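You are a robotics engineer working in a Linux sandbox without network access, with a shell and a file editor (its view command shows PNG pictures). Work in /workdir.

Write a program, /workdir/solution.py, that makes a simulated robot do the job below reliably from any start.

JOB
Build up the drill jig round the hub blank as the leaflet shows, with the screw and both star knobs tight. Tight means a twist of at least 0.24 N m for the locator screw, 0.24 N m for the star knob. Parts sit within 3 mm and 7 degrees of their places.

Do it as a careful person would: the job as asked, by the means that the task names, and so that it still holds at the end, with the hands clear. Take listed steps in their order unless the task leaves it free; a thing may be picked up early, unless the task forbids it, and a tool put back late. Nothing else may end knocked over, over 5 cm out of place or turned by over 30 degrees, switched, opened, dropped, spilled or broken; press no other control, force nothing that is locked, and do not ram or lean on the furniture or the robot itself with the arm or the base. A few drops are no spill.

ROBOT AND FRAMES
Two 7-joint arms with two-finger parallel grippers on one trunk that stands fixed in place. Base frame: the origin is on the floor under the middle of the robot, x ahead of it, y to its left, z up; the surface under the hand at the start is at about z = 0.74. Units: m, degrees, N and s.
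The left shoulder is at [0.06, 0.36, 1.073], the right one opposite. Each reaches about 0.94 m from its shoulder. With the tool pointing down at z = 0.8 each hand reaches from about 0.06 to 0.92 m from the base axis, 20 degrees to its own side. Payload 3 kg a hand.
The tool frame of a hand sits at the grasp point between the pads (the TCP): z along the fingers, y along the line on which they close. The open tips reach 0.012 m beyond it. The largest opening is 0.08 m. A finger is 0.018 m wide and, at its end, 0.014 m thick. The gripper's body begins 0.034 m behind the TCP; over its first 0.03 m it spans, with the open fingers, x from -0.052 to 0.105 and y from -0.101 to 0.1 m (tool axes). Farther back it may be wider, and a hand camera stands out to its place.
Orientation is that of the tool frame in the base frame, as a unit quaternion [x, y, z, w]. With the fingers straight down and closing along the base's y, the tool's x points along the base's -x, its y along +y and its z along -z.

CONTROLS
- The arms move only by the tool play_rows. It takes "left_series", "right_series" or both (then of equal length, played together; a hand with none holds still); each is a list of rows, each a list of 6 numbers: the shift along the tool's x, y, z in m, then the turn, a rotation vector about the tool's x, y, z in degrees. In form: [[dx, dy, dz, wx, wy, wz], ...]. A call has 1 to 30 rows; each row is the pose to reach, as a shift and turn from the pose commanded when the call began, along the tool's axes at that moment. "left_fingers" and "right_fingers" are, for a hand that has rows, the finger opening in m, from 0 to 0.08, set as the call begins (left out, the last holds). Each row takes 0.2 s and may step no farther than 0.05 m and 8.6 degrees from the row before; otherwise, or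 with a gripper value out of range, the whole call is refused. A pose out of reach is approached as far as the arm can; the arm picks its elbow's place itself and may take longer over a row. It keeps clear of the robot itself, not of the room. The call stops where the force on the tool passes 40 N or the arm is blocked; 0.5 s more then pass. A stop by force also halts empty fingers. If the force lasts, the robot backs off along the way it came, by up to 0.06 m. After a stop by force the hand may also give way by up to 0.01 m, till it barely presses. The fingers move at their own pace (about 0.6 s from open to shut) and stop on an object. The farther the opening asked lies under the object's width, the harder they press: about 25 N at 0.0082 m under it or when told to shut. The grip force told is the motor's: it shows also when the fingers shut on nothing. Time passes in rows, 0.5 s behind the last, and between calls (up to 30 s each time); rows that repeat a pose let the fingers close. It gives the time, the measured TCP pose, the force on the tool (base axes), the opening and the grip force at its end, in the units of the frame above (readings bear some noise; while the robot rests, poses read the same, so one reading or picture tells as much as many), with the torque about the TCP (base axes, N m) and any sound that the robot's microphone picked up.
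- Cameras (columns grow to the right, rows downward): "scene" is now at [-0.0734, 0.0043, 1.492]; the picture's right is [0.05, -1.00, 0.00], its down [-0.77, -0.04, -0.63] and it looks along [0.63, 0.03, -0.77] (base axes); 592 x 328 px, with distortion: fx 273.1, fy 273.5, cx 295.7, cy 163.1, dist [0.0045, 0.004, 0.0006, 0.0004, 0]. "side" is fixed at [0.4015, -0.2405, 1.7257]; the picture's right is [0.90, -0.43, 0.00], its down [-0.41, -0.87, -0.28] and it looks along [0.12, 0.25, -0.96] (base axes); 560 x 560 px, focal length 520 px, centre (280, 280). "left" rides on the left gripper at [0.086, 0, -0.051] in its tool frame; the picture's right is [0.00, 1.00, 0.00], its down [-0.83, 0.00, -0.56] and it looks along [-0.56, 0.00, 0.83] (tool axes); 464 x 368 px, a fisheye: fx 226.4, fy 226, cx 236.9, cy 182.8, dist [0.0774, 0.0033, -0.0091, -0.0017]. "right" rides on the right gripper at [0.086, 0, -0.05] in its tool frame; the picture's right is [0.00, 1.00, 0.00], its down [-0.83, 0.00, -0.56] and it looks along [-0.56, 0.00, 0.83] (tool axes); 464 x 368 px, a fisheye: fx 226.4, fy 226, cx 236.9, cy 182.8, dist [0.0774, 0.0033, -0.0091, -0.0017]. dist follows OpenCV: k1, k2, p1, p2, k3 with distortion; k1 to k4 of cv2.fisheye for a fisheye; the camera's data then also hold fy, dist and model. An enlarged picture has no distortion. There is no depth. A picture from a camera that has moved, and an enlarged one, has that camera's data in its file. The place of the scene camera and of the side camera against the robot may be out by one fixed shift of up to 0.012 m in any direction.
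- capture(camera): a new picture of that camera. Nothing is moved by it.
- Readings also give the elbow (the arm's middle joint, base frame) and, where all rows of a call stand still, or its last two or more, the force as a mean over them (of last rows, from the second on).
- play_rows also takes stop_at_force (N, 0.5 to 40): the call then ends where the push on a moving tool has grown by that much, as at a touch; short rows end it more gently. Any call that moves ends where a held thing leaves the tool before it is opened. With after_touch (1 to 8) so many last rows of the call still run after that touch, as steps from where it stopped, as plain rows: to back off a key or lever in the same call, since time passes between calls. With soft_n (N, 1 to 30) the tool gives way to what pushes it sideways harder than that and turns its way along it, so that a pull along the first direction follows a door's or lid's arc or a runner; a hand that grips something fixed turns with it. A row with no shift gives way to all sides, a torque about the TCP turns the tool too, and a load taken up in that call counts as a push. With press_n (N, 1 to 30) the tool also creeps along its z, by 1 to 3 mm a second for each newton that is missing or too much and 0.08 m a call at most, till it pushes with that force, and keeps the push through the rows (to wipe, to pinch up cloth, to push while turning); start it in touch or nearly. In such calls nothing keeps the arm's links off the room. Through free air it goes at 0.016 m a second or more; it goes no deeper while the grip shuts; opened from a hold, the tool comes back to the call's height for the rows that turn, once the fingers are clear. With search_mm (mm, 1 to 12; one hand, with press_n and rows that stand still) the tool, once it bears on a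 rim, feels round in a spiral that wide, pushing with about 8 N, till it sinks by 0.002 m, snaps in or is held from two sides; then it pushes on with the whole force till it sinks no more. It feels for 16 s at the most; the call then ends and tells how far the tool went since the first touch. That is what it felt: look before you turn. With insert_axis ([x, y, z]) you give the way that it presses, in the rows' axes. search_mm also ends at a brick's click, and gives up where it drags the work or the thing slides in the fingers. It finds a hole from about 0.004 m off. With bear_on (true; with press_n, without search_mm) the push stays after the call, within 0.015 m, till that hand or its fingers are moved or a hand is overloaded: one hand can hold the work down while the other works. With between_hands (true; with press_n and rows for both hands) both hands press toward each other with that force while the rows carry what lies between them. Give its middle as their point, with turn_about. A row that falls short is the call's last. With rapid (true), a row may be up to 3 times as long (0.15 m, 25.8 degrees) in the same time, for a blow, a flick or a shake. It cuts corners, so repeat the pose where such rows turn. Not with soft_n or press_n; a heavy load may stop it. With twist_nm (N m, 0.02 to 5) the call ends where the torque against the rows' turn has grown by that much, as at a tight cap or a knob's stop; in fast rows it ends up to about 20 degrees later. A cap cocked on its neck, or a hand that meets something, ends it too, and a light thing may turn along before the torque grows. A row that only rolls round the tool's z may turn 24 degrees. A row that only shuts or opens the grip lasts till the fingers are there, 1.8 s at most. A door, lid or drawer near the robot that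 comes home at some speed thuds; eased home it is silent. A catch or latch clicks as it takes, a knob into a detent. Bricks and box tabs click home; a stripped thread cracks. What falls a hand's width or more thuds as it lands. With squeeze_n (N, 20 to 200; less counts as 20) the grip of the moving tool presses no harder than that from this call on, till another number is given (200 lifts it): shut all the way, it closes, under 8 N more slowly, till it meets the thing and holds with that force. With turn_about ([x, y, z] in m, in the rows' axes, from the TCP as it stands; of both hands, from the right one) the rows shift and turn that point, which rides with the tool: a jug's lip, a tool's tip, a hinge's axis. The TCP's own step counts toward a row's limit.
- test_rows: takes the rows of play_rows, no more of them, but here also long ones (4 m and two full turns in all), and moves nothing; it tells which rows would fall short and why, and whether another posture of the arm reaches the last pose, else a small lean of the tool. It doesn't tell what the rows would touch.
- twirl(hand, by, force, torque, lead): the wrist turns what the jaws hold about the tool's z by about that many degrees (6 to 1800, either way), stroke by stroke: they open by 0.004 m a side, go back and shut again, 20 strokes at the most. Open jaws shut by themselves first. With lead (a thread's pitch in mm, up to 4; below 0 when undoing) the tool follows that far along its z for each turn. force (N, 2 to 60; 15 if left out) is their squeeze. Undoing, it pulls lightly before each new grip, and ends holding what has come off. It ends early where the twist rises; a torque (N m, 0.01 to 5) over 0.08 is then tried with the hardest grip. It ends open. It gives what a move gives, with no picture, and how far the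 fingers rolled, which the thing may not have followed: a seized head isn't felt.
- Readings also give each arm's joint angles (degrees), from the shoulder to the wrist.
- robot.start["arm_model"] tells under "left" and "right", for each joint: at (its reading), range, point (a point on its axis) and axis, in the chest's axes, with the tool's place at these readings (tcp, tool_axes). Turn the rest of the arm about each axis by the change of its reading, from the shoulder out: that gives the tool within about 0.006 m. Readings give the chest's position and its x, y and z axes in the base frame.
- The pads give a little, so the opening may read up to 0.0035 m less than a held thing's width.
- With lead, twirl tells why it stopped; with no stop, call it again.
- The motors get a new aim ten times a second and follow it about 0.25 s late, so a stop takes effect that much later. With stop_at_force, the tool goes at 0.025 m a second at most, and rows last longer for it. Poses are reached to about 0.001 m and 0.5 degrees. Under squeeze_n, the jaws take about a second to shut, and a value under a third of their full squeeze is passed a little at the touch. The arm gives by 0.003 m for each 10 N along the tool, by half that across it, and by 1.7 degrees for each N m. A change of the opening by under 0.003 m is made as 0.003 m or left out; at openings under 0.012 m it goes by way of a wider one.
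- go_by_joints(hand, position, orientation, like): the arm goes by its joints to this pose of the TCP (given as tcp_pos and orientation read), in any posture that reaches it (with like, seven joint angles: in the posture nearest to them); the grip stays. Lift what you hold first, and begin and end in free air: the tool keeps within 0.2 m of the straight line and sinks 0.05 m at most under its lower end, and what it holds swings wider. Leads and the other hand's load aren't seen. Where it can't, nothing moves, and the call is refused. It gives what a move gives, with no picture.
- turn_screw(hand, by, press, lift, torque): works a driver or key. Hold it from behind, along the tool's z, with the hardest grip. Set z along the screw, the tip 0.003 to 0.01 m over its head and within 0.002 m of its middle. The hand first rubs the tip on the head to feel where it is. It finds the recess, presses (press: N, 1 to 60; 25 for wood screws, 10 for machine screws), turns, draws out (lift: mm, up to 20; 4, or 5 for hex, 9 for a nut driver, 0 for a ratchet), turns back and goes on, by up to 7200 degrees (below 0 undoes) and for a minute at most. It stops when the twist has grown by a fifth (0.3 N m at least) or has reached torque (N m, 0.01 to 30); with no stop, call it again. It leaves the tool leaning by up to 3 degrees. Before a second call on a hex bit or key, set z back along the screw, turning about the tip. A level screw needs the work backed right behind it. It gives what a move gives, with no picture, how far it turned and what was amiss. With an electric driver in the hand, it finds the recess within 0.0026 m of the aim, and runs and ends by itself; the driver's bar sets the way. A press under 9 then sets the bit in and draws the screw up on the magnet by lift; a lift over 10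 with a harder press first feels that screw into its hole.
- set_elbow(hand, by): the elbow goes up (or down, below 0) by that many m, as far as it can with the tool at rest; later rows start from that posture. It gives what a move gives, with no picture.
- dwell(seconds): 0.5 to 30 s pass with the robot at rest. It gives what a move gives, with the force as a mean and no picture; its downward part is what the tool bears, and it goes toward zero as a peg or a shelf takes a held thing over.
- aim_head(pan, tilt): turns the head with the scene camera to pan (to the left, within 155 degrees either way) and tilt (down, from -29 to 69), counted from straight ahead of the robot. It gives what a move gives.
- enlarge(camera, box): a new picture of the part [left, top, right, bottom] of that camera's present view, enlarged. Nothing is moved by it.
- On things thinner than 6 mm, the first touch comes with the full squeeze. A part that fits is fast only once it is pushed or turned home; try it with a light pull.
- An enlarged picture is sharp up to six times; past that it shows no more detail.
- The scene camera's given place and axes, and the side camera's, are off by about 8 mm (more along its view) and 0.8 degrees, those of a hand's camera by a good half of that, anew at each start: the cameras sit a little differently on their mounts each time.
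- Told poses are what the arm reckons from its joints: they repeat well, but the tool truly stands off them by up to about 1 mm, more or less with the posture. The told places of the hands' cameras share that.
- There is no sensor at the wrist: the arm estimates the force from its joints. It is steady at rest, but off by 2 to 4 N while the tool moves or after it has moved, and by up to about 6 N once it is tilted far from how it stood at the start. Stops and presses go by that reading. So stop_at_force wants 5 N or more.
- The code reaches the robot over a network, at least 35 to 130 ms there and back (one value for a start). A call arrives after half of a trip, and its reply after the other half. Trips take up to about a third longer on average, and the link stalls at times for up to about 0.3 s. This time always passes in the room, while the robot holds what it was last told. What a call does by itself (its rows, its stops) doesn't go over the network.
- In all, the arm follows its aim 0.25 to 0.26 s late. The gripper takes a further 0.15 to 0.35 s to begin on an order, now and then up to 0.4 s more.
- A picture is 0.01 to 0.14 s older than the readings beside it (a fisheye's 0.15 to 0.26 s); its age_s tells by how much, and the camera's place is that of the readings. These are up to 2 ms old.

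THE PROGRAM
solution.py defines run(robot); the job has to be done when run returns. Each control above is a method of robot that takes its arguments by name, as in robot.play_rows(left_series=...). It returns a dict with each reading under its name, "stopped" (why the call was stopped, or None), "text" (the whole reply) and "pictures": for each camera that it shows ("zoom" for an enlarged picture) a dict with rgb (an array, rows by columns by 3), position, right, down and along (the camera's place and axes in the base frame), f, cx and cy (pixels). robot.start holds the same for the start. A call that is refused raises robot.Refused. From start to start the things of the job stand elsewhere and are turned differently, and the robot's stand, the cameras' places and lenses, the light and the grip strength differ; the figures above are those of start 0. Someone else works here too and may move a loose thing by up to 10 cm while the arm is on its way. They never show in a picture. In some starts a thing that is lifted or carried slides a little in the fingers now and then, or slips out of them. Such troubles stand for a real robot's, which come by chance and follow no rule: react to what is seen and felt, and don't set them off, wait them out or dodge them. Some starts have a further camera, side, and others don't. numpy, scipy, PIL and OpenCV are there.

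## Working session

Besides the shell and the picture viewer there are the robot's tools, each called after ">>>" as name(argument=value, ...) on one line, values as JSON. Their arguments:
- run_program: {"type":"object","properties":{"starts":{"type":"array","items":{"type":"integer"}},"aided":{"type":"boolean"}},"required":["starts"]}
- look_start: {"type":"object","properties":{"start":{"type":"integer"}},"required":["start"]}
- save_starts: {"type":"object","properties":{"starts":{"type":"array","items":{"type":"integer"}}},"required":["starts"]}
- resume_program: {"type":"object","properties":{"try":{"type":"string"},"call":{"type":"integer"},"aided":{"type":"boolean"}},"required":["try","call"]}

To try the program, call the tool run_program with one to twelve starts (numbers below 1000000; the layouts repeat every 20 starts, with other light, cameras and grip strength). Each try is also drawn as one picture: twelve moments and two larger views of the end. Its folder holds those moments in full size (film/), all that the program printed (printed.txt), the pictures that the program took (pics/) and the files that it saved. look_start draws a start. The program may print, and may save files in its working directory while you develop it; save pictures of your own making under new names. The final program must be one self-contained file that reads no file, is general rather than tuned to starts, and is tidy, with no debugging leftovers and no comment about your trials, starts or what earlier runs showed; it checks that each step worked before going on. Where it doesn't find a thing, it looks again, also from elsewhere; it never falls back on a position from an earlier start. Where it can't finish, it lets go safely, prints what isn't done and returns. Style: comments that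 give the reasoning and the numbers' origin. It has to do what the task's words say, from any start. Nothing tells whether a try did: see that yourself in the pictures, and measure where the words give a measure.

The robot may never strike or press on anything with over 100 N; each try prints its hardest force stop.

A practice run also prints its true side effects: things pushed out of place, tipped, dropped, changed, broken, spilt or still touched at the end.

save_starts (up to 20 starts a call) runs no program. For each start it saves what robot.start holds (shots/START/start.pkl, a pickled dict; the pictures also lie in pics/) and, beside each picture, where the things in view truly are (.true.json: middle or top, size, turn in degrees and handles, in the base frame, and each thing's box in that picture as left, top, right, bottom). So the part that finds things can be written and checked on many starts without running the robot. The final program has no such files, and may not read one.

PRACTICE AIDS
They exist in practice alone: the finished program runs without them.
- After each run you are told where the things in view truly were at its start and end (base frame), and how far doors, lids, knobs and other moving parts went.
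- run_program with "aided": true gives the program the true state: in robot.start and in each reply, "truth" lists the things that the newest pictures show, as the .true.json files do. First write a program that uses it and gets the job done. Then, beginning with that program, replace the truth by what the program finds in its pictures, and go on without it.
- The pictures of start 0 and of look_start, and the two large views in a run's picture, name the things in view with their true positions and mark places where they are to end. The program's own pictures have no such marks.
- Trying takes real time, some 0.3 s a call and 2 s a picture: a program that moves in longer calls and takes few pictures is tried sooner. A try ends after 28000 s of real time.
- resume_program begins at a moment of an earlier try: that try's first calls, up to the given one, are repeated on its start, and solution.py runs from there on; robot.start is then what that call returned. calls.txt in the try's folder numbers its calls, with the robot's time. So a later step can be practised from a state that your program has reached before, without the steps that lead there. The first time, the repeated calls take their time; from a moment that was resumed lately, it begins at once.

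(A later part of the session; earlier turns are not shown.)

>>> run_program(starts=[100,101,102,103,104,105,106,107,108,109], aided=true)

```text
start 100: the program ran to its end; ended at 66 s after 52 calls; force stops 0; side effects: none; picture: runs/008_start100/film.png
truly, at the start (base frame, m): jig base middle [0.635, 0.01, 0.783], turned -90.0 degrees; centre locator middle [0.522, 0.038, 0.753], turned 99.0 degrees; rest button middle [0.52, 0.129, 0.749], turned -4.0 degrees; rest button middle [0.375, -0.044, 0.749], turned 58.0 degrees; rest button middle [0.478, -0.047, 0.749], turned 29.0 degrees; hub blank middle [0.663, 0.191, 0.754], turned -134.0 degrees; bush plate middle [0.433, 0.18, 0.759], turned -88.0 degrees; spacer sleeve middle [0.4, -0.116, 0.761], turned -118.0 degrees; spacer sleeve middle [0.595, -0.288, 0.761], turned -159.0 degrees; large drill bush middle [0.751, -0.03, 0.751], turned 105.0 degrees; large drill bush middle [0.741, -0.092, 0.751], turned -14.0 degrees; small drill bush middle [0.389, -0.001, 0.751], turned 37.0 degrees; small drill bush middle [0.437, -0.022, 0.751], turned 158.0 degrees; locator screw middle [0.755, 0.08, 0.761], turned -90.0 degrees; star knob middle [0.443, 0.044, 0.751], turned 73.0 degrees; star knob middle [0.628, -0.343, 0.751], turned 81.0 degrees
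truly, at the end (base frame, m): jig base middle [0.635, 0.01, 0.783], turned -90.0 degrees; centre locator middle [0.522, 0.038, 0.753], turned 99.0 degrees; rest button middle [0.52, 0.129, 0.749], turned -4.0 degrees; rest button middle [0.375, -0.044, 0.749], turned 58.0 degrees; rest button middle [0.478, -0.047, 0.749], turned 29.0 degrees; hub blank middle [0.663, 0.191, 0.754], turned -134.0 degrees; bush plate middle [0.433, 0.18, 0.759], turned -88.0 degrees; spacer sleeve middle [0.4, -0.116, 0.761], turned -118.0 degrees; spacer sleeve middle [0.595, -0.288, 0.761], turned -159.0 degrees; large drill bush middle [0.751, -0.03, 0.751], turned 105.0 degrees; large drill bush middle [0.741, -0.092, 0.751], turned -14.0 degrees; small drill bush middle [0.389, -0.001, 0.751], turned 37.0 degrees; small drill bush middle [0.437, -0.022, 0.751], turned 158.0 degrees; locator screw middle [0.755, 0.08, 0.761], turned -90.0 degrees; star knob middle [0.443, 0.044, 0.751], turned 73.0 degrees; star knob middle [0.628, -0.343, 0.751], turned 81.0 degrees

start 101: the program ran to its end; ended at 70 s after 52 calls; force stops 0; side effects: none; picture: runs/008_start101/film.png
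truly, at the start (base frame, m): jig base middle [0.685, 0.01, 0.783], turned -90.0 degrees; centre locator middle [0.466, -0.069, 0.753], turned -70.0 degrees; rest button middle [0.583, 0.068, 0.749], turned -161.0 degrees; rest button middle [0.785, -0.253, 0.749], turned 95.0 degrees; rest button middle [0.582, -0.01, 0.749], turned 16.0 degrees; hub blank middle [0.736, 0.211, 0.754], turned -68.0 degrees; bush plate middle [0.498, 0.146, 0.759], turned 88.0 degrees; spacer sleeve middle [0.802, -0.069, 0.761], turned 119.0 degrees; spacer sleeve middle [0.802, 0.068, 0.761], turned -102.0 degrees; large drill bush middle [0.803, 0.006, 0.751], turned 116.0 degrees; large drill bush middle [0.477, -0.121, 0.751], turned 9.0 degrees; small drill bush middle [0.639, -0.265, 0.751], turned -33.0 degrees; small drill bush middle [0.866, -0.243, 0.751], turned -143.0 degrees; locator screw middle [0.527, -0.052, 0.761], turned -98.0 degrees; star knob middle [0.518, -0.01, 0.751], turned 2.0 degrees; star knob middle [0.529, -0.286, 0.751], turned -175.0 degrees
truly, at the end (base frame, m): jig base middle [0.685, 0.01, 0.783], turned -90.0 degrees; centre locator middle [0.466, -0.069, 0.753], turned -70.0 degrees; rest button middle [0.583, 0.068, 0.749], turned -161.0 degrees; rest button middle [0.785, -0.253, 0.749], turned 95.0 degrees; rest button middle [0.582, -0.01, 0.749], turned 16.0 degrees; hub blank middle [0.736, 0.211, 0.754], turned -68.0 degrees; bush plate middle [0.498, 0.146, 0.759], turned 88.0 degrees; spacer sleeve middle [0.802, -0.069, 0.761], turned 119.0 degrees; spacer sleeve middle [0.802, 0.068, 0.761], turned -102.0 degrees; large drill bush middle [0.803, 0.006, 0.751], turned 116.0 degrees; large drill bush middle [0.477, -0.121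, 0.751], turned 9.0 degrees; small drill bush middle [0.639, -0.265, 0.751], turned -33.0 degrees; small drill bush middle [0.866, -0.243, 0.751], turned -143.0 degrees; locator screw middle [0.527, -0.052, 0.761], turned -98.0 degrees; star knob middle [0.518, -0.01, 0.751], turned 2.0 degrees; star knob middle [0.529, -0.286, 0.751], turned -175.0 degrees

start 102: the program ran to its end; ended at 70 s after 52 calls; force stops 0; side effects: none; picture: runs/008_start102/film.png
truly, at the start (base frame, m): jig base middle [0.685, -0.04, 0.783], turned -90.0 degrees; centre locator middle [0.778, -0.115, 0.753], turned 133.0 degrees; rest button middle [0.513, -0.328, 0.749], turned -9.0 degrees; rest button middle [0.481, -0.162, 0.749], turned 0.0 degrees; rest button middle [0.789, -0.023, 0.749], turned 56.0 degrees; hub blank middle [0.747, 0.127, 0.754], turned -103.0 degrees; bush plate middle [0.5, 0.105, 0.759], turned -90.0 degrees; spacer sleeve middle [0.413, 0.075, 0.761], turned -107.0 degrees; spacer sleeve middle [0.418, 0.003, 0.761], turned -116.0 degrees; large drill bush middle [0.805, -0.184, 0.751], turned -143.0 degrees; large drill bush middle [0.806, -0.272, 0.751], turned 47.0 degrees; small drill bush middle [0.59, -0.124, 0.751], turned 147.0 degrees; small drill bush middle [0.623, -0.31, 0.751], turned 95.0 degrees; locator screw middle [0.579, -0.056, 0.761], turned 36.0 degrees; star knob middle [0.526, -0.108, 0.751], turned 169.0 degrees; star knob middle [0.518, -0.036, 0.751], turned 85.0 degrees
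truly, at the end (base frame, m): jig base middle [0.685, -0.04, 0.783], turned -90.0 degrees; centre locator middle [0.778, -0.115, 0.753], turned 133.0 degrees; rest button middle [0.513, -0.328, 0.749], turned -9.0 degrees; rest button middle [0.481, -0.162, 0.749], turned 0.0 degrees; rest button middle [0.789, -0.023, 0.749], turned 56.0 degrees; hub blank middle [0.747, 0.127, 0.754], turned -103.0 degrees; bush plate middle [0.5, 0.105, 0.759], turned -90.0 degrees; spacer sleeve middle [0.413, 0.075, 0.761], turned -107.0 degrees; spacer sleeve middle [0.418, 0.003, 0.761], turned -116.0 degrees; large drill bush middle [0.805, -0.184, 0.751], turned -143.0 degrees; large drill bush middle [0.806, -0.272, 0.751], turned 47.0 degrees; small drill bush middle [0.59, -0.124, 0.751], turned 147.0 degrees; small drill bush middle [0.623, -0.31, 0.751], turned 95.0 degrees; locator screw middle [0.579, -0.056, 0.761], turned 36.0 degrees; star knob middle [0.526, -0.108, 0.751], turned 169.0 degrees; star knob middle [0.518, -0.036, 0.751], turned 85.0 degrees

start 103: the program ran to its end; ended at 68 s after 52 calls; force stops 0; side effects: none; picture: runs/008_start103/film.png
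truly, at the start (base frame, m): jig base middle [0.635, 0.06, 0.783], turned -90.0 degrees; centre locator middle [0.632, 0.309, 0.753], turned -42.0 degrees; rest button middle [0.754, -0.083, 0.749], turned 88.0 degrees; rest button middle [0.498, -0.065, 0.749], turned -62.0 degrees; rest button middle [0.77, -0.183, 0.749], turned 52.0 degrees; hub blank middle [0.725, 0.213, 0.754], turned -89.0 degrees; bush plate middle [0.438, 0.218, 0.759], turned 107.0 degrees; spacer sleeve middle [0.598, 0.194, 0.761], turned -13.0 degrees; spacer sleeve middle [0.403, -0.03, 0.761], turned -168.0 degrees; large drill bush middle [0.683, -0.211, 0.751], turned 47.0 degrees; large drill bush middle [0.638, -0.218, 0.751], turned 17.0 degrees; small drill bush middle [0.43, 0.06, 0.751], turned 122.0 degrees; small drill bush middle [0.746, -0.019, 0.751], turned -163.0 degrees; locator screw middle [0.77, 0.031, 0.761], turned -16.0 degrees; star knob middle [0.524, 0.028, 0.751], turned 48.0 degrees; star knob middle [0.478, -0.224, 0.751], turned 136.0 degrees
truly, at the end (base frame, m): jig base middle [0.635, 0.06, 0.783], turned -90.0 degrees; centre locator middle [0.632, 0.309, 0.753], turned -42.0 degrees; rest button middle [0.754, -0.083, 0.749], turned 88.0 degrees; rest button middle [0.498, -0.065, 0.749], turned -62.0 degrees; rest button middle [0.77, -0.183, 0.749], turned 52.0 degrees; hub blank middle [0.725, 0.213, 0.754], turned -89.0 degrees; bush plate middle [0.438, 0.218, 0.759], turned 107.0 degrees; spacer sleeve middle [0.598, 0.194, 0.761], turned -13.0 degrees; spacer sleeve middle [0.403, -0.03, 0.761], turned -168.0 degrees; large drill bush middle [0.683, -0.211, 0.751], turned 47.0 degrees; large drill bush middle [0.638, -0.218, 0.751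], turned 17.0 degrees; small drill bush middle [0.43, 0.06, 0.751], turned 122.0 degrees; small drill bush middle [0.746, -0.019, 0.751], turned -163.0 degrees; locator screw middle [0.77, 0.031, 0.761], turned -16.0 degrees; star knob middle [0.524, 0.028, 0.751], turned 48.0 degrees; star knob middle [0.478, -0.224, 0.751], turned 136.0 degrees

start 104: the program ran to its end; ended at 70 s after 52 calls; force stops 0; side effects: none; picture: runs/008_start104/film.png
truly, at the start (base frame, m): jig base middle [0.535, -0.09, 0.783], turned -90.0 degrees; centre locator middle [0.329, -0.078, 0.753], turned 103.0 degrees; rest button middle [0.66, -0.014, 0.749], turned -117.0 degrees; rest button middle [0.661, -0.234, 0.749], turned 126.0 degrees; rest button middle [0.496, -0.413, 0.749], turned -172.0 degrees; hub blank middle [0.611, 0.096, 0.754], turned 16.0 degrees; bush plate middle [0.318, 0.063, 0.759], turned -58.0 degrees; spacer sleeve middle [0.66, -0.122, 0.761], turned 125.0 degrees; spacer sleeve middle [0.354, -0.383, 0.761], turned -31.0 degrees; large drill bush middle [0.66, -0.189, 0.751], turned 70.0 degrees; large drill bush middle [0.633, -0.343, 0.751], turned -26.0 degrees; small drill bush middle [0.577, -0.393, 0.751], turned 106.0 degrees; small drill bush middle [0.471, 0.035, 0.751], turned -75.0 degrees; locator screw middle [0.374, -0.263, 0.761], turned 167.0 degrees; star knob middle [0.43, -0.098, 0.751], turned 39.0 degrees; star knob middle [0.395, -0.174, 0.751], turned 121.0 degrees
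truly, at the end (base frame, m): jig base middle [0.535, -0.09, 0.783], turned -90.0 degrees; centre locator middle [0.329, -0.078, 0.753], turned 103.0 degrees; rest button middle [0.66, -0.014, 0.749], turned -117.0 degrees; rest button middle [0.661, -0.234, 0.749], turned 126.0 degrees; rest button middle [0.496, -0.413, 0.749], turned -172.0 degrees; hub blank middle [0.611, 0.096, 0.754], turned 16.0 degrees; bush plate middle [0.318, 0.063, 0.759], turned -58.0 degrees; spacer sleeve middle [0.66, -0.122, 0.761], turned 125.0 degrees; spacer sleeve middle [0.354, -0.383, 0.761], turned -31.0 degrees; large drill bush middle [0.66, -0.189, 0.751], turned 70.0 degrees; large drill bush middle [0.633, -0.343, 0.751], turned -26.0 degrees; small drill bush middle [0.577, -0.393, 0.751], turned 106.0 degrees; small drill bush middle [0.471, 0.035, 0.751], turned -75.0 degrees; locator screw middle [0.374, -0.263, 0.761], turned 167.0 degrees; star knob middle [0.43, -0.098, 0.751], turned 39.0 degrees; star knob middle [0.395, -0.174, 0.751], turned 121.0 degrees

start 105: the program ran to its end; ended at 69 s after 52 calls; force stops 0; side effects: none; picture: runs/008_start105/film.png
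truly, at the start (base frame, m): jig base middle [0.635, 0.01, 0.783], turned -90.0 degrees; centre locator middle [0.526, -0.067, 0.753], turned 151.0 degrees; rest button middle [0.512, 0.065, 0.749], turned 92.0 degrees; rest button middle [0.468, -0.071, 0.749], turned 163.0 degrees; rest button middle [0.757, -0.236, 0.749], turned 163.0 degrees; hub blank middle [0.66, 0.223, 0.754], turned -22.0 degrees; bush plate middle [0.446, 0.21, 0.759], turned -91.0 degrees; spacer sleeve middle [0.473, -0.289, 0.761], turned -171.0 degrees; spacer sleeve middle [0.606, -0.25, 0.761], turned 146.0 degrees; large drill bush middle [0.689, -0.257, 0.751], turned -74.0 degrees; large drill bush middle [0.403, 0.028, 0.751], turned -165.0 degrees; small drill bush middle [0.446, -0.124, 0.751], turned -90.0 degrees; small drill bush middle [0.571, 0.145, 0.751], turned -109.0 degrees; locator screw middle [0.728, -0.015, 0.761], turned -129.0 degrees; star knob middle [0.464, -0.021, 0.751], turned -24.0 degrees; star knob middle [0.385, -0.104, 0.751], turned -138.0 degrees
truly, at the end (base frame, m): jig base middle [0.635, 0.01, 0.783], turned -90.0 degrees; centre locator middle [0.526, -0.067, 0.753], turned 151.0 degrees; rest button middle [0.512, 0.065, 0.749], turned 92.0 degrees; rest button middle [0.468, -0.071, 0.749], turned 163.0 degrees; rest button middle [0.757, -0.236, 0.749], turned 163.0 degrees; hub blank middle [0.66, 0.223, 0.754], turned -22.0 degrees; bush plate middle [0.446, 0.21, 0.759], turned -91.0 degrees; spacer sleeve middle [0.473, -0.289, 0.761], turned -171.0 degrees; spacer sleeve middle [0.606, -0.25, 0.761], turned 146.0 degrees; large drill bush middle [0.689, -0.257, 0.751], turned -74.0 degrees; large drill bush middle [0.403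, 0.028, 0.751], turned -165.0 degrees; small drill bush middle [0.446, -0.124, 0.751], turned -90.0 degrees; small drill bush middle [0.571, 0.145, 0.751], turned -109.0 degrees; locator screw middle [0.728, -0.015, 0.761], turned -129.0 degrees; star knob middle [0.464, -0.021, 0.751], turned -24.0 degrees; star knob middle [0.385, -0.104, 0.751], turned -138.0 degrees

start 106: the program ran to its end; ended at 68 s after 52 calls; force stops 0; side effects: none; picture: runs/008_start106/film.png
truly, at the start (base frame, m): jig base middle [0.635, 0.06, 0.783], turned -90.0 degrees; centre locator middle [0.447, 0.106, 0.753], turned -80.0 degrees; rest button middle [0.76, -0.081, 0.749], turned 175.0 degrees; rest button middle [0.461, -0.183, 0.749], turned -37.0 degrees; rest button middle [0.794, -0.183, 0.749], turned -168.0 degrees; hub blank middle [0.648, 0.218, 0.754], turned -99.0 degrees; bush plate middle [0.434, 0.304, 0.759], turned 84.0 degrees; spacer sleeve middle [0.488, 0.181, 0.761], turned -77.0 degrees; spacer sleeve middle [0.385, 0.102, 0.761], turned -179.0 degrees; large drill bush middle [0.748, 0.131, 0.751], turned -139.0 degrees; large drill bush middle [0.589, -0.223, 0.751], turned -152.0 degrees; small drill bush middle [0.691, -0.221, 0.751], turned 15.0 degrees; small drill bush middle [0.472, -0.053, 0.751], turned 72.0 degrees; locator screw middle [0.419, 0.153, 0.761], turned -146.0 degrees; star knob middle [0.512, 0.005, 0.751], turned -29.0 degrees; star knob middle [0.443, 0.009, 0.751], turned 12.0 degrees
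truly, at the end (base frame, m): jig base middle [0.635, 0.06, 0.783], turned -90.0 degrees; centre locator middle [0.447, 0.106, 0.753], turned -80.0 degrees; rest button middle [0.76, -0.081, 0.749], turned 175.0 degrees; rest button middle [0.461, -0.183, 0.749], turned -37.0 degrees; rest button middle [0.794, -0.183, 0.749], turned -168.0 degrees; hub blank middle [0.648, 0.218, 0.754], turned -99.0 degrees; bush plate middle [0.434, 0.304, 0.759], turned 84.0 degrees; spacer sleeve middle [0.488, 0.181, 0.761], turned -77.0 degrees; spacer sleeve middle [0.385, 0.102, 0.761], turned -179.0 degrees; large drill bush middle [0.748, 0.131, 0.751], turned -139.0 degrees; large drill bush middle [0.589, -0.223, 0.751], turned -152.0 degrees; small drill bush middle [0.691, -0.221, 0.751], turned 15.0 degrees; small drill bush middle [0.472, -0.053, 0.751], turned 72.0 degrees; locator screw middle [0.419, 0.153, 0.761], turned -146.0 degrees; star knob middle [0.512, 0.005, 0.751], turned -29.0 degrees; star knob middle [0.443, 0.009, 0.751], turned 12.0 degrees

start 107: the program ran to its end; ended at 65 s after 52 calls; force stops 0; side effects: none; picture: runs/008_start107/film.png
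truly, at the start (base frame, m): jig base middle [0.535, 0.01, 0.783], turned -90.0 degrees; centre locator middle [0.632, 0.065, 0.753], turned 57.0 degrees; rest button middle [0.641, 0.149, 0.749], turned 81.0 degrees; rest button middle [0.352, 0.032, 0.749], turned -118.0 degrees; rest button middle [0.633, -0.013, 0.749], turned -26.0 degrees; hub blank middle [0.558, 0.182, 0.754], turned -78.0 degrees; bush plate middle [0.322, 0.244, 0.759], turned -122.0 degrees; spacer sleeve middle [0.397, -0.175, 0.761], turned 162.0 degrees; spacer sleeve middle [0.293, 0.089, 0.761], turned -42.0 degrees; large drill bush middle [0.579, -0.287, 0.751], turned 71.0 degrees; large drill bush middle [0.442, -0.053, 0.751], turned 60.0 degrees; small drill bush middle [0.474, -0.252, 0.751], turned 68.0 degrees; small drill bush middle [0.303, -0.054, 0.751], turned -160.0 degrees; locator screw middle [0.565, 0.267, 0.761], turned 43.0 degrees; star knob middle [0.648, -0.071, 0.751], turned -140.0 degrees; star knob middle [0.391, -0.27, 0.751], turned -13.0 degrees
truly, at the end (base frame, m): jig base middle [0.535, 0.01, 0.783], turned -90.0 degrees; centre locator middle [0.632, 0.065, 0.753], turned 57.0 degrees; rest button middle [0.641, 0.149, 0.749], turned 81.0 degrees; rest button middle [0.352, 0.032, 0.749], turned -118.0 degrees; rest button middle [0.633, -0.013, 0.749], turned -26.0 degrees; hub blank middle [0.558, 0.182, 0.754], turned -78.0 degrees; bush plate middle [0.322, 0.244, 0.759], turned -122.0 degrees; spacer sleeve middle [0.397, -0.175, 0.761], turned 162.0 degrees; spacer sleeve middle [0.293, 0.089, 0.761], turned -42.0 degrees; large drill bush middle [0.579, -0.287, 0.751], turned 71.0 degrees; large drill bush middle [0.442, -0.053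, 0.751], turned 60.0 degrees; small drill bush middle [0.474, -0.252, 0.751], turned 68.0 degrees; small drill bush middle [0.303, -0.054, 0.751], turned -160.0 degrees; locator screw middle [0.565, 0.267, 0.761], turned 43.0 degrees; star knob middle [0.648, -0.071, 0.751], turned -140.0 degrees; star knob middle [0.391, -0.27, 0.751], turned -13.0 degrees

start 108: the program ran to its end; ended at 71 s after 52 calls; force stops 0; side effects: none; picture: runs/008_start108/film.png
truly, at the start (base frame, m): jig base middle [0.535, -0.04, 0.783], turned -90.0 degrees; centre locator middle [0.638, -0.05, 0.753], turned -9.0 degrees; rest button middle [0.646, -0.101, 0.749], turned 172.0 degrees; rest button middle [0.43, -0.319, 0.749], turned -87.0 degrees; rest button middle [0.385, -0.108, 0.749], turned 95.0 degrees; hub blank middle [0.556, 0.134, 0.754], turned -100.0 degrees; bush plate middle [0.335, 0.11, 0.759], turned -84.0 degrees; spacer sleeve middle [0.277, -0.093, 0.761], turned -113.0 degrees; spacer sleeve middle [0.308, -0.019, 0.761], turned 109.0 degrees; large drill bush middle [0.577, -0.312, 0.751], turned -141.0 degrees; large drill bush middle [0.628, 0.024, 0.751], turned -81.0 degrees; small drill bush middle [0.475, 0.098, 0.751], turned -124.0 degrees; small drill bush middle [0.455, -0.354, 0.751], turned -173.0 degrees; locator screw middle [0.66, 0.069, 0.761], turned -179.0 degrees; star knob middle [0.407, -0.025, 0.751], turned 163.0 degrees; star knob middle [0.335, -0.148, 0.751], turned -51.0 degrees
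truly, at the end (base frame, m): jig base middle [0.535, -0.04, 0.783], turned -90.0 degrees; centre locator middle [0.638, -0.05, 0.753], turned -9.0 degrees; rest button middle [0.646, -0.101, 0.749], turned 172.0 degrees; rest button middle [0.43, -0.319, 0.749], turned -87.0 degrees; rest button middle [0.385, -0.108, 0.749], turned 95.0 degrees; hub blank middle [0.556, 0.134, 0.754], turned -100.0 degrees; bush plate middle [0.335, 0.11, 0.759], turned -84.0 degrees; spacer sleeve middle [0.277, -0.093, 0.761], turned -113.0 degrees; spacer sleeve middle [0.308, -0.019, 0.761], turned 109.0 degrees; large drill bush middle [0.577, -0.312, 0.751], turned -141.0 degrees; large drill bush middle [0.628, 0.024, 0.751], turned -81.0 degrees; small drill bush middle [0.475, 0.098, 0.751], turned -124.0 degrees; small drill bush middle [0.455, -0.354, 0.751], turned -173.0 degrees; locator screw middle [0.66, 0.069, 0.761], turned -179.0 degrees; star knob middle [0.407, -0.025, 0.751], turned 163.0 degrees; star knob middle [0.335, -0.148, 0.751], turned -51.0 degrees

start 109: the program ran to its end; ended at 67 s after 52 calls; force stops 0; side effects: none; picture: runs/008_start109/film.png
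truly, at the start (base frame, m): jig base middle [0.535, 0.01, 0.783], turned -90.0 degrees; centre locator middle [0.29, -0.125, 0.753], turned -171.0 degrees; rest button middle [0.657, 0.022, 0.749], turned 33.0 degrees; rest button middle [0.657, -0.292, 0.749], turned -137.0 degrees; rest button middle [0.398, -0.076, 0.749], turned 63.0 degrees; hub blank middle [0.61, 0.212, 0.754], turned -103.0 degrees; bush plate middle [0.348, 0.179, 0.759], turned -91.0 degrees; spacer sleeve middle [0.47, -0.276, 0.761], turned 44.0 degrees; spacer sleeve middle [0.683, -0.218, 0.761], turned 140.0 degrees; large drill bush middle [0.523, -0.268, 0.751], turned 98.0 degrees; large drill bush middle [0.654, -0.146, 0.751], turned 34.0 degrees; small drill bush middle [0.413, -0.026, 0.751], turned -100.0 degrees; small drill bush middle [0.449, 0.149, 0.751], turned 118.0 degrees; locator screw middle [0.284, 0.029, 0.761], turned -149.0 degrees; star knob middle [0.292, -0.037, 0.751], turned 32.0 degrees; star knob middle [0.364, -0.275, 0.751], turned -11.0 degrees
truly, at the end (base frame, m): jig base middle [0.535, 0.01, 0.783], turned -90.0 degrees; centre locator middle [0.29, -0.125, 0.753], turned -171.0 degrees; rest button middle [0.657, 0.022, 0.749], turned 33.0 degrees; rest button middle [0.657, -0.292, 0.749], turned -137.0 degrees; rest button middle [0.398, -0.076, 0.749], turned 63.0 degrees; hub blank middle [0.61, 0.212, 0.754], turned -103.0 degrees; bush plate middle [0.348, 0.179, 0.759], turned -91.0 degrees; spacer sleeve middle [0.47, -0.276, 0.761], turned 44.0 degrees; spacer sleeve middle [0.683, -0.218, 0.761], turned 140.0 degrees; large drill bush middle [0.523, -0.268, 0.751], turned 98.0 degrees; large drill bush middle [0.654, -0.146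, 0.751], turned 34.0 degrees; small drill bush middle [0.413, -0.026, 0.751], turned -100.0 degrees; small drill bush middle [0.449, 0.149, 0.751], turned 118.0 degrees; locator screw middle [0.284, 0.029, 0.761], turned -149.0 degrees; star knob middle [0.292, -0.037, 0.751], turned 32.0 degrees; star knob middle [0.364, -0.275, 0.751], turned -11.0 degrees
```

```bash
cd /workdir; tail -qn1 runs/008_start*/log.txt | cut -c1-200; head -16 /tmp/top.txt | cut -c1-100; head -14 runs/008_start101/log.txt | cut -c1-120
```

```text
96.14973950386047 {'play_rows': [27, 50.45735263824463], 'enlarge': [25, 45.467267990112305]}
93.50688314437866 {'play_rows': [27, 53.960620403289795], 'enlarge': [25, 39.39588713645935]}
92.91123652458191 {'play_rows': [27, 50.92921209335327], 'enlarge': [25, 41.80023407936096]}
93.07472634315491 {'play_rows': [27, 50.704707860946655], 'enlarge': [25, 42.16088604927063]}
93.33010578155518 {'play_rows': [27, 54.31608605384827], 'enlarge': [25, 38.847806453704834]}
91.4618730545044 {'play_rows': [27, 48.37087678909302], 'enlarge': [25, 42.91818404197693]}
94.93412375450134 {'play_rows': [27, 50.964983224868774], 'enlarge': [25, 43.75834941864014]}
88.77292823791504 {'play_rows': [27, 47.096604347229004], 'enlarge': [25, 41.503599405288696]}
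95.21606206893921 {'play_rows': [27, 50.75410079956055], 'enlarge': [25, 44.278504848480225]}
93.8464138507843 {'play_rows': [27, 49.884527921676636], 'enlarge': [25, 43.768921852111816]}
top - 11:36:01 up  1:23,  0 users,  load average: 0.16, 0.10, 0.04
Tasks: 95 total, 1 running, 94 sleep, 0 d-sleep, 0 stopped, 0 zombie
%Cpu(s):  4.9 us,  4.9 sy,  0.0 ni, 82.9 id,  0.0 wa,  0.0 hi,  2.4 si,  4.9 st 
MiB Mem :   3984.7 total,   3188.1 free,    641.4 used,    376.4 buff/cache     
MiB Swap:      0.0 total,      0.0 free,      0.0 used.   3343.3 avail Mem 

  PID USER      PR  NI    VIRT    RES    SHR S  %CPU  %MEM     TIME+ COMMAND
 2167 agent     20   0  450004 125616  53992 S   9.8   3.1   0:00.63 python3.13
    1 root      10 -10   70280  16900   9976 S   4.9   0.4   0:15.78 process_a+
 1804 root      20   0       0      0      0 I   4.9   0.0   0:00.14 kworker/1+
 2168 agent     20   0    8484   5532   3272 R   4.9   0.1   0:00.01 top
    2 root      20   0       0      0      0 S   0.0   0.0   0:00.00 kthreadd
    3 root      20   0       0      0      0 S   0.0   0.0   0:00.00 pool_work+
    4 root       0 -20       0      0      0 I   0.0   0.0   0:00.00 kworker/R+
    5 root       0 -20       0      0      0 I   0.0   0.0   0:00.00 kworker/R+
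--
[ 0.1123 -0.6808  0.    ] [0.0929 0.1327 0.0359]
[-0.2   -0.159  0.2  ] [ 0.0992 -0.0573 -0.0015]
[-0.259 -0.6    0.3  ] [-0.1917 -0.17   -0.0929]
[ 0.   0.4 -0.1] [ 0.0497  0.0657 -0.0939]
[-0.3  0.1  0.1] [0.0159 0.1591 0.0309]
[ 0.1  0.1 -0.2] [-0.0811  0.1404 -0.2689]
None [-0.  -0.3  0.5] [ 0.     -0.1146  0.1146]
None [-0.1  0.8 -0.2] [ 0.     -0.1146  0.    ]
None [-0.3  0.3  0.1] [ 0.     -0.2292  0.1146]
None [-0.   0.1 -0.2] [0.1146 0.     0.    ]
None [-0.6  0.5  0.4] [ 0.     -0.1146  0.1146]
None [-0.   0.7 -0.2] [-0.1146 -0.1146  0.1146]
[-0.7877  0.5808 -0.6   ] [-0.1129  0.0199  0.3028]
[ 0.5   -0.241  0.3  ] [ 0.     0.    -0.155]
```

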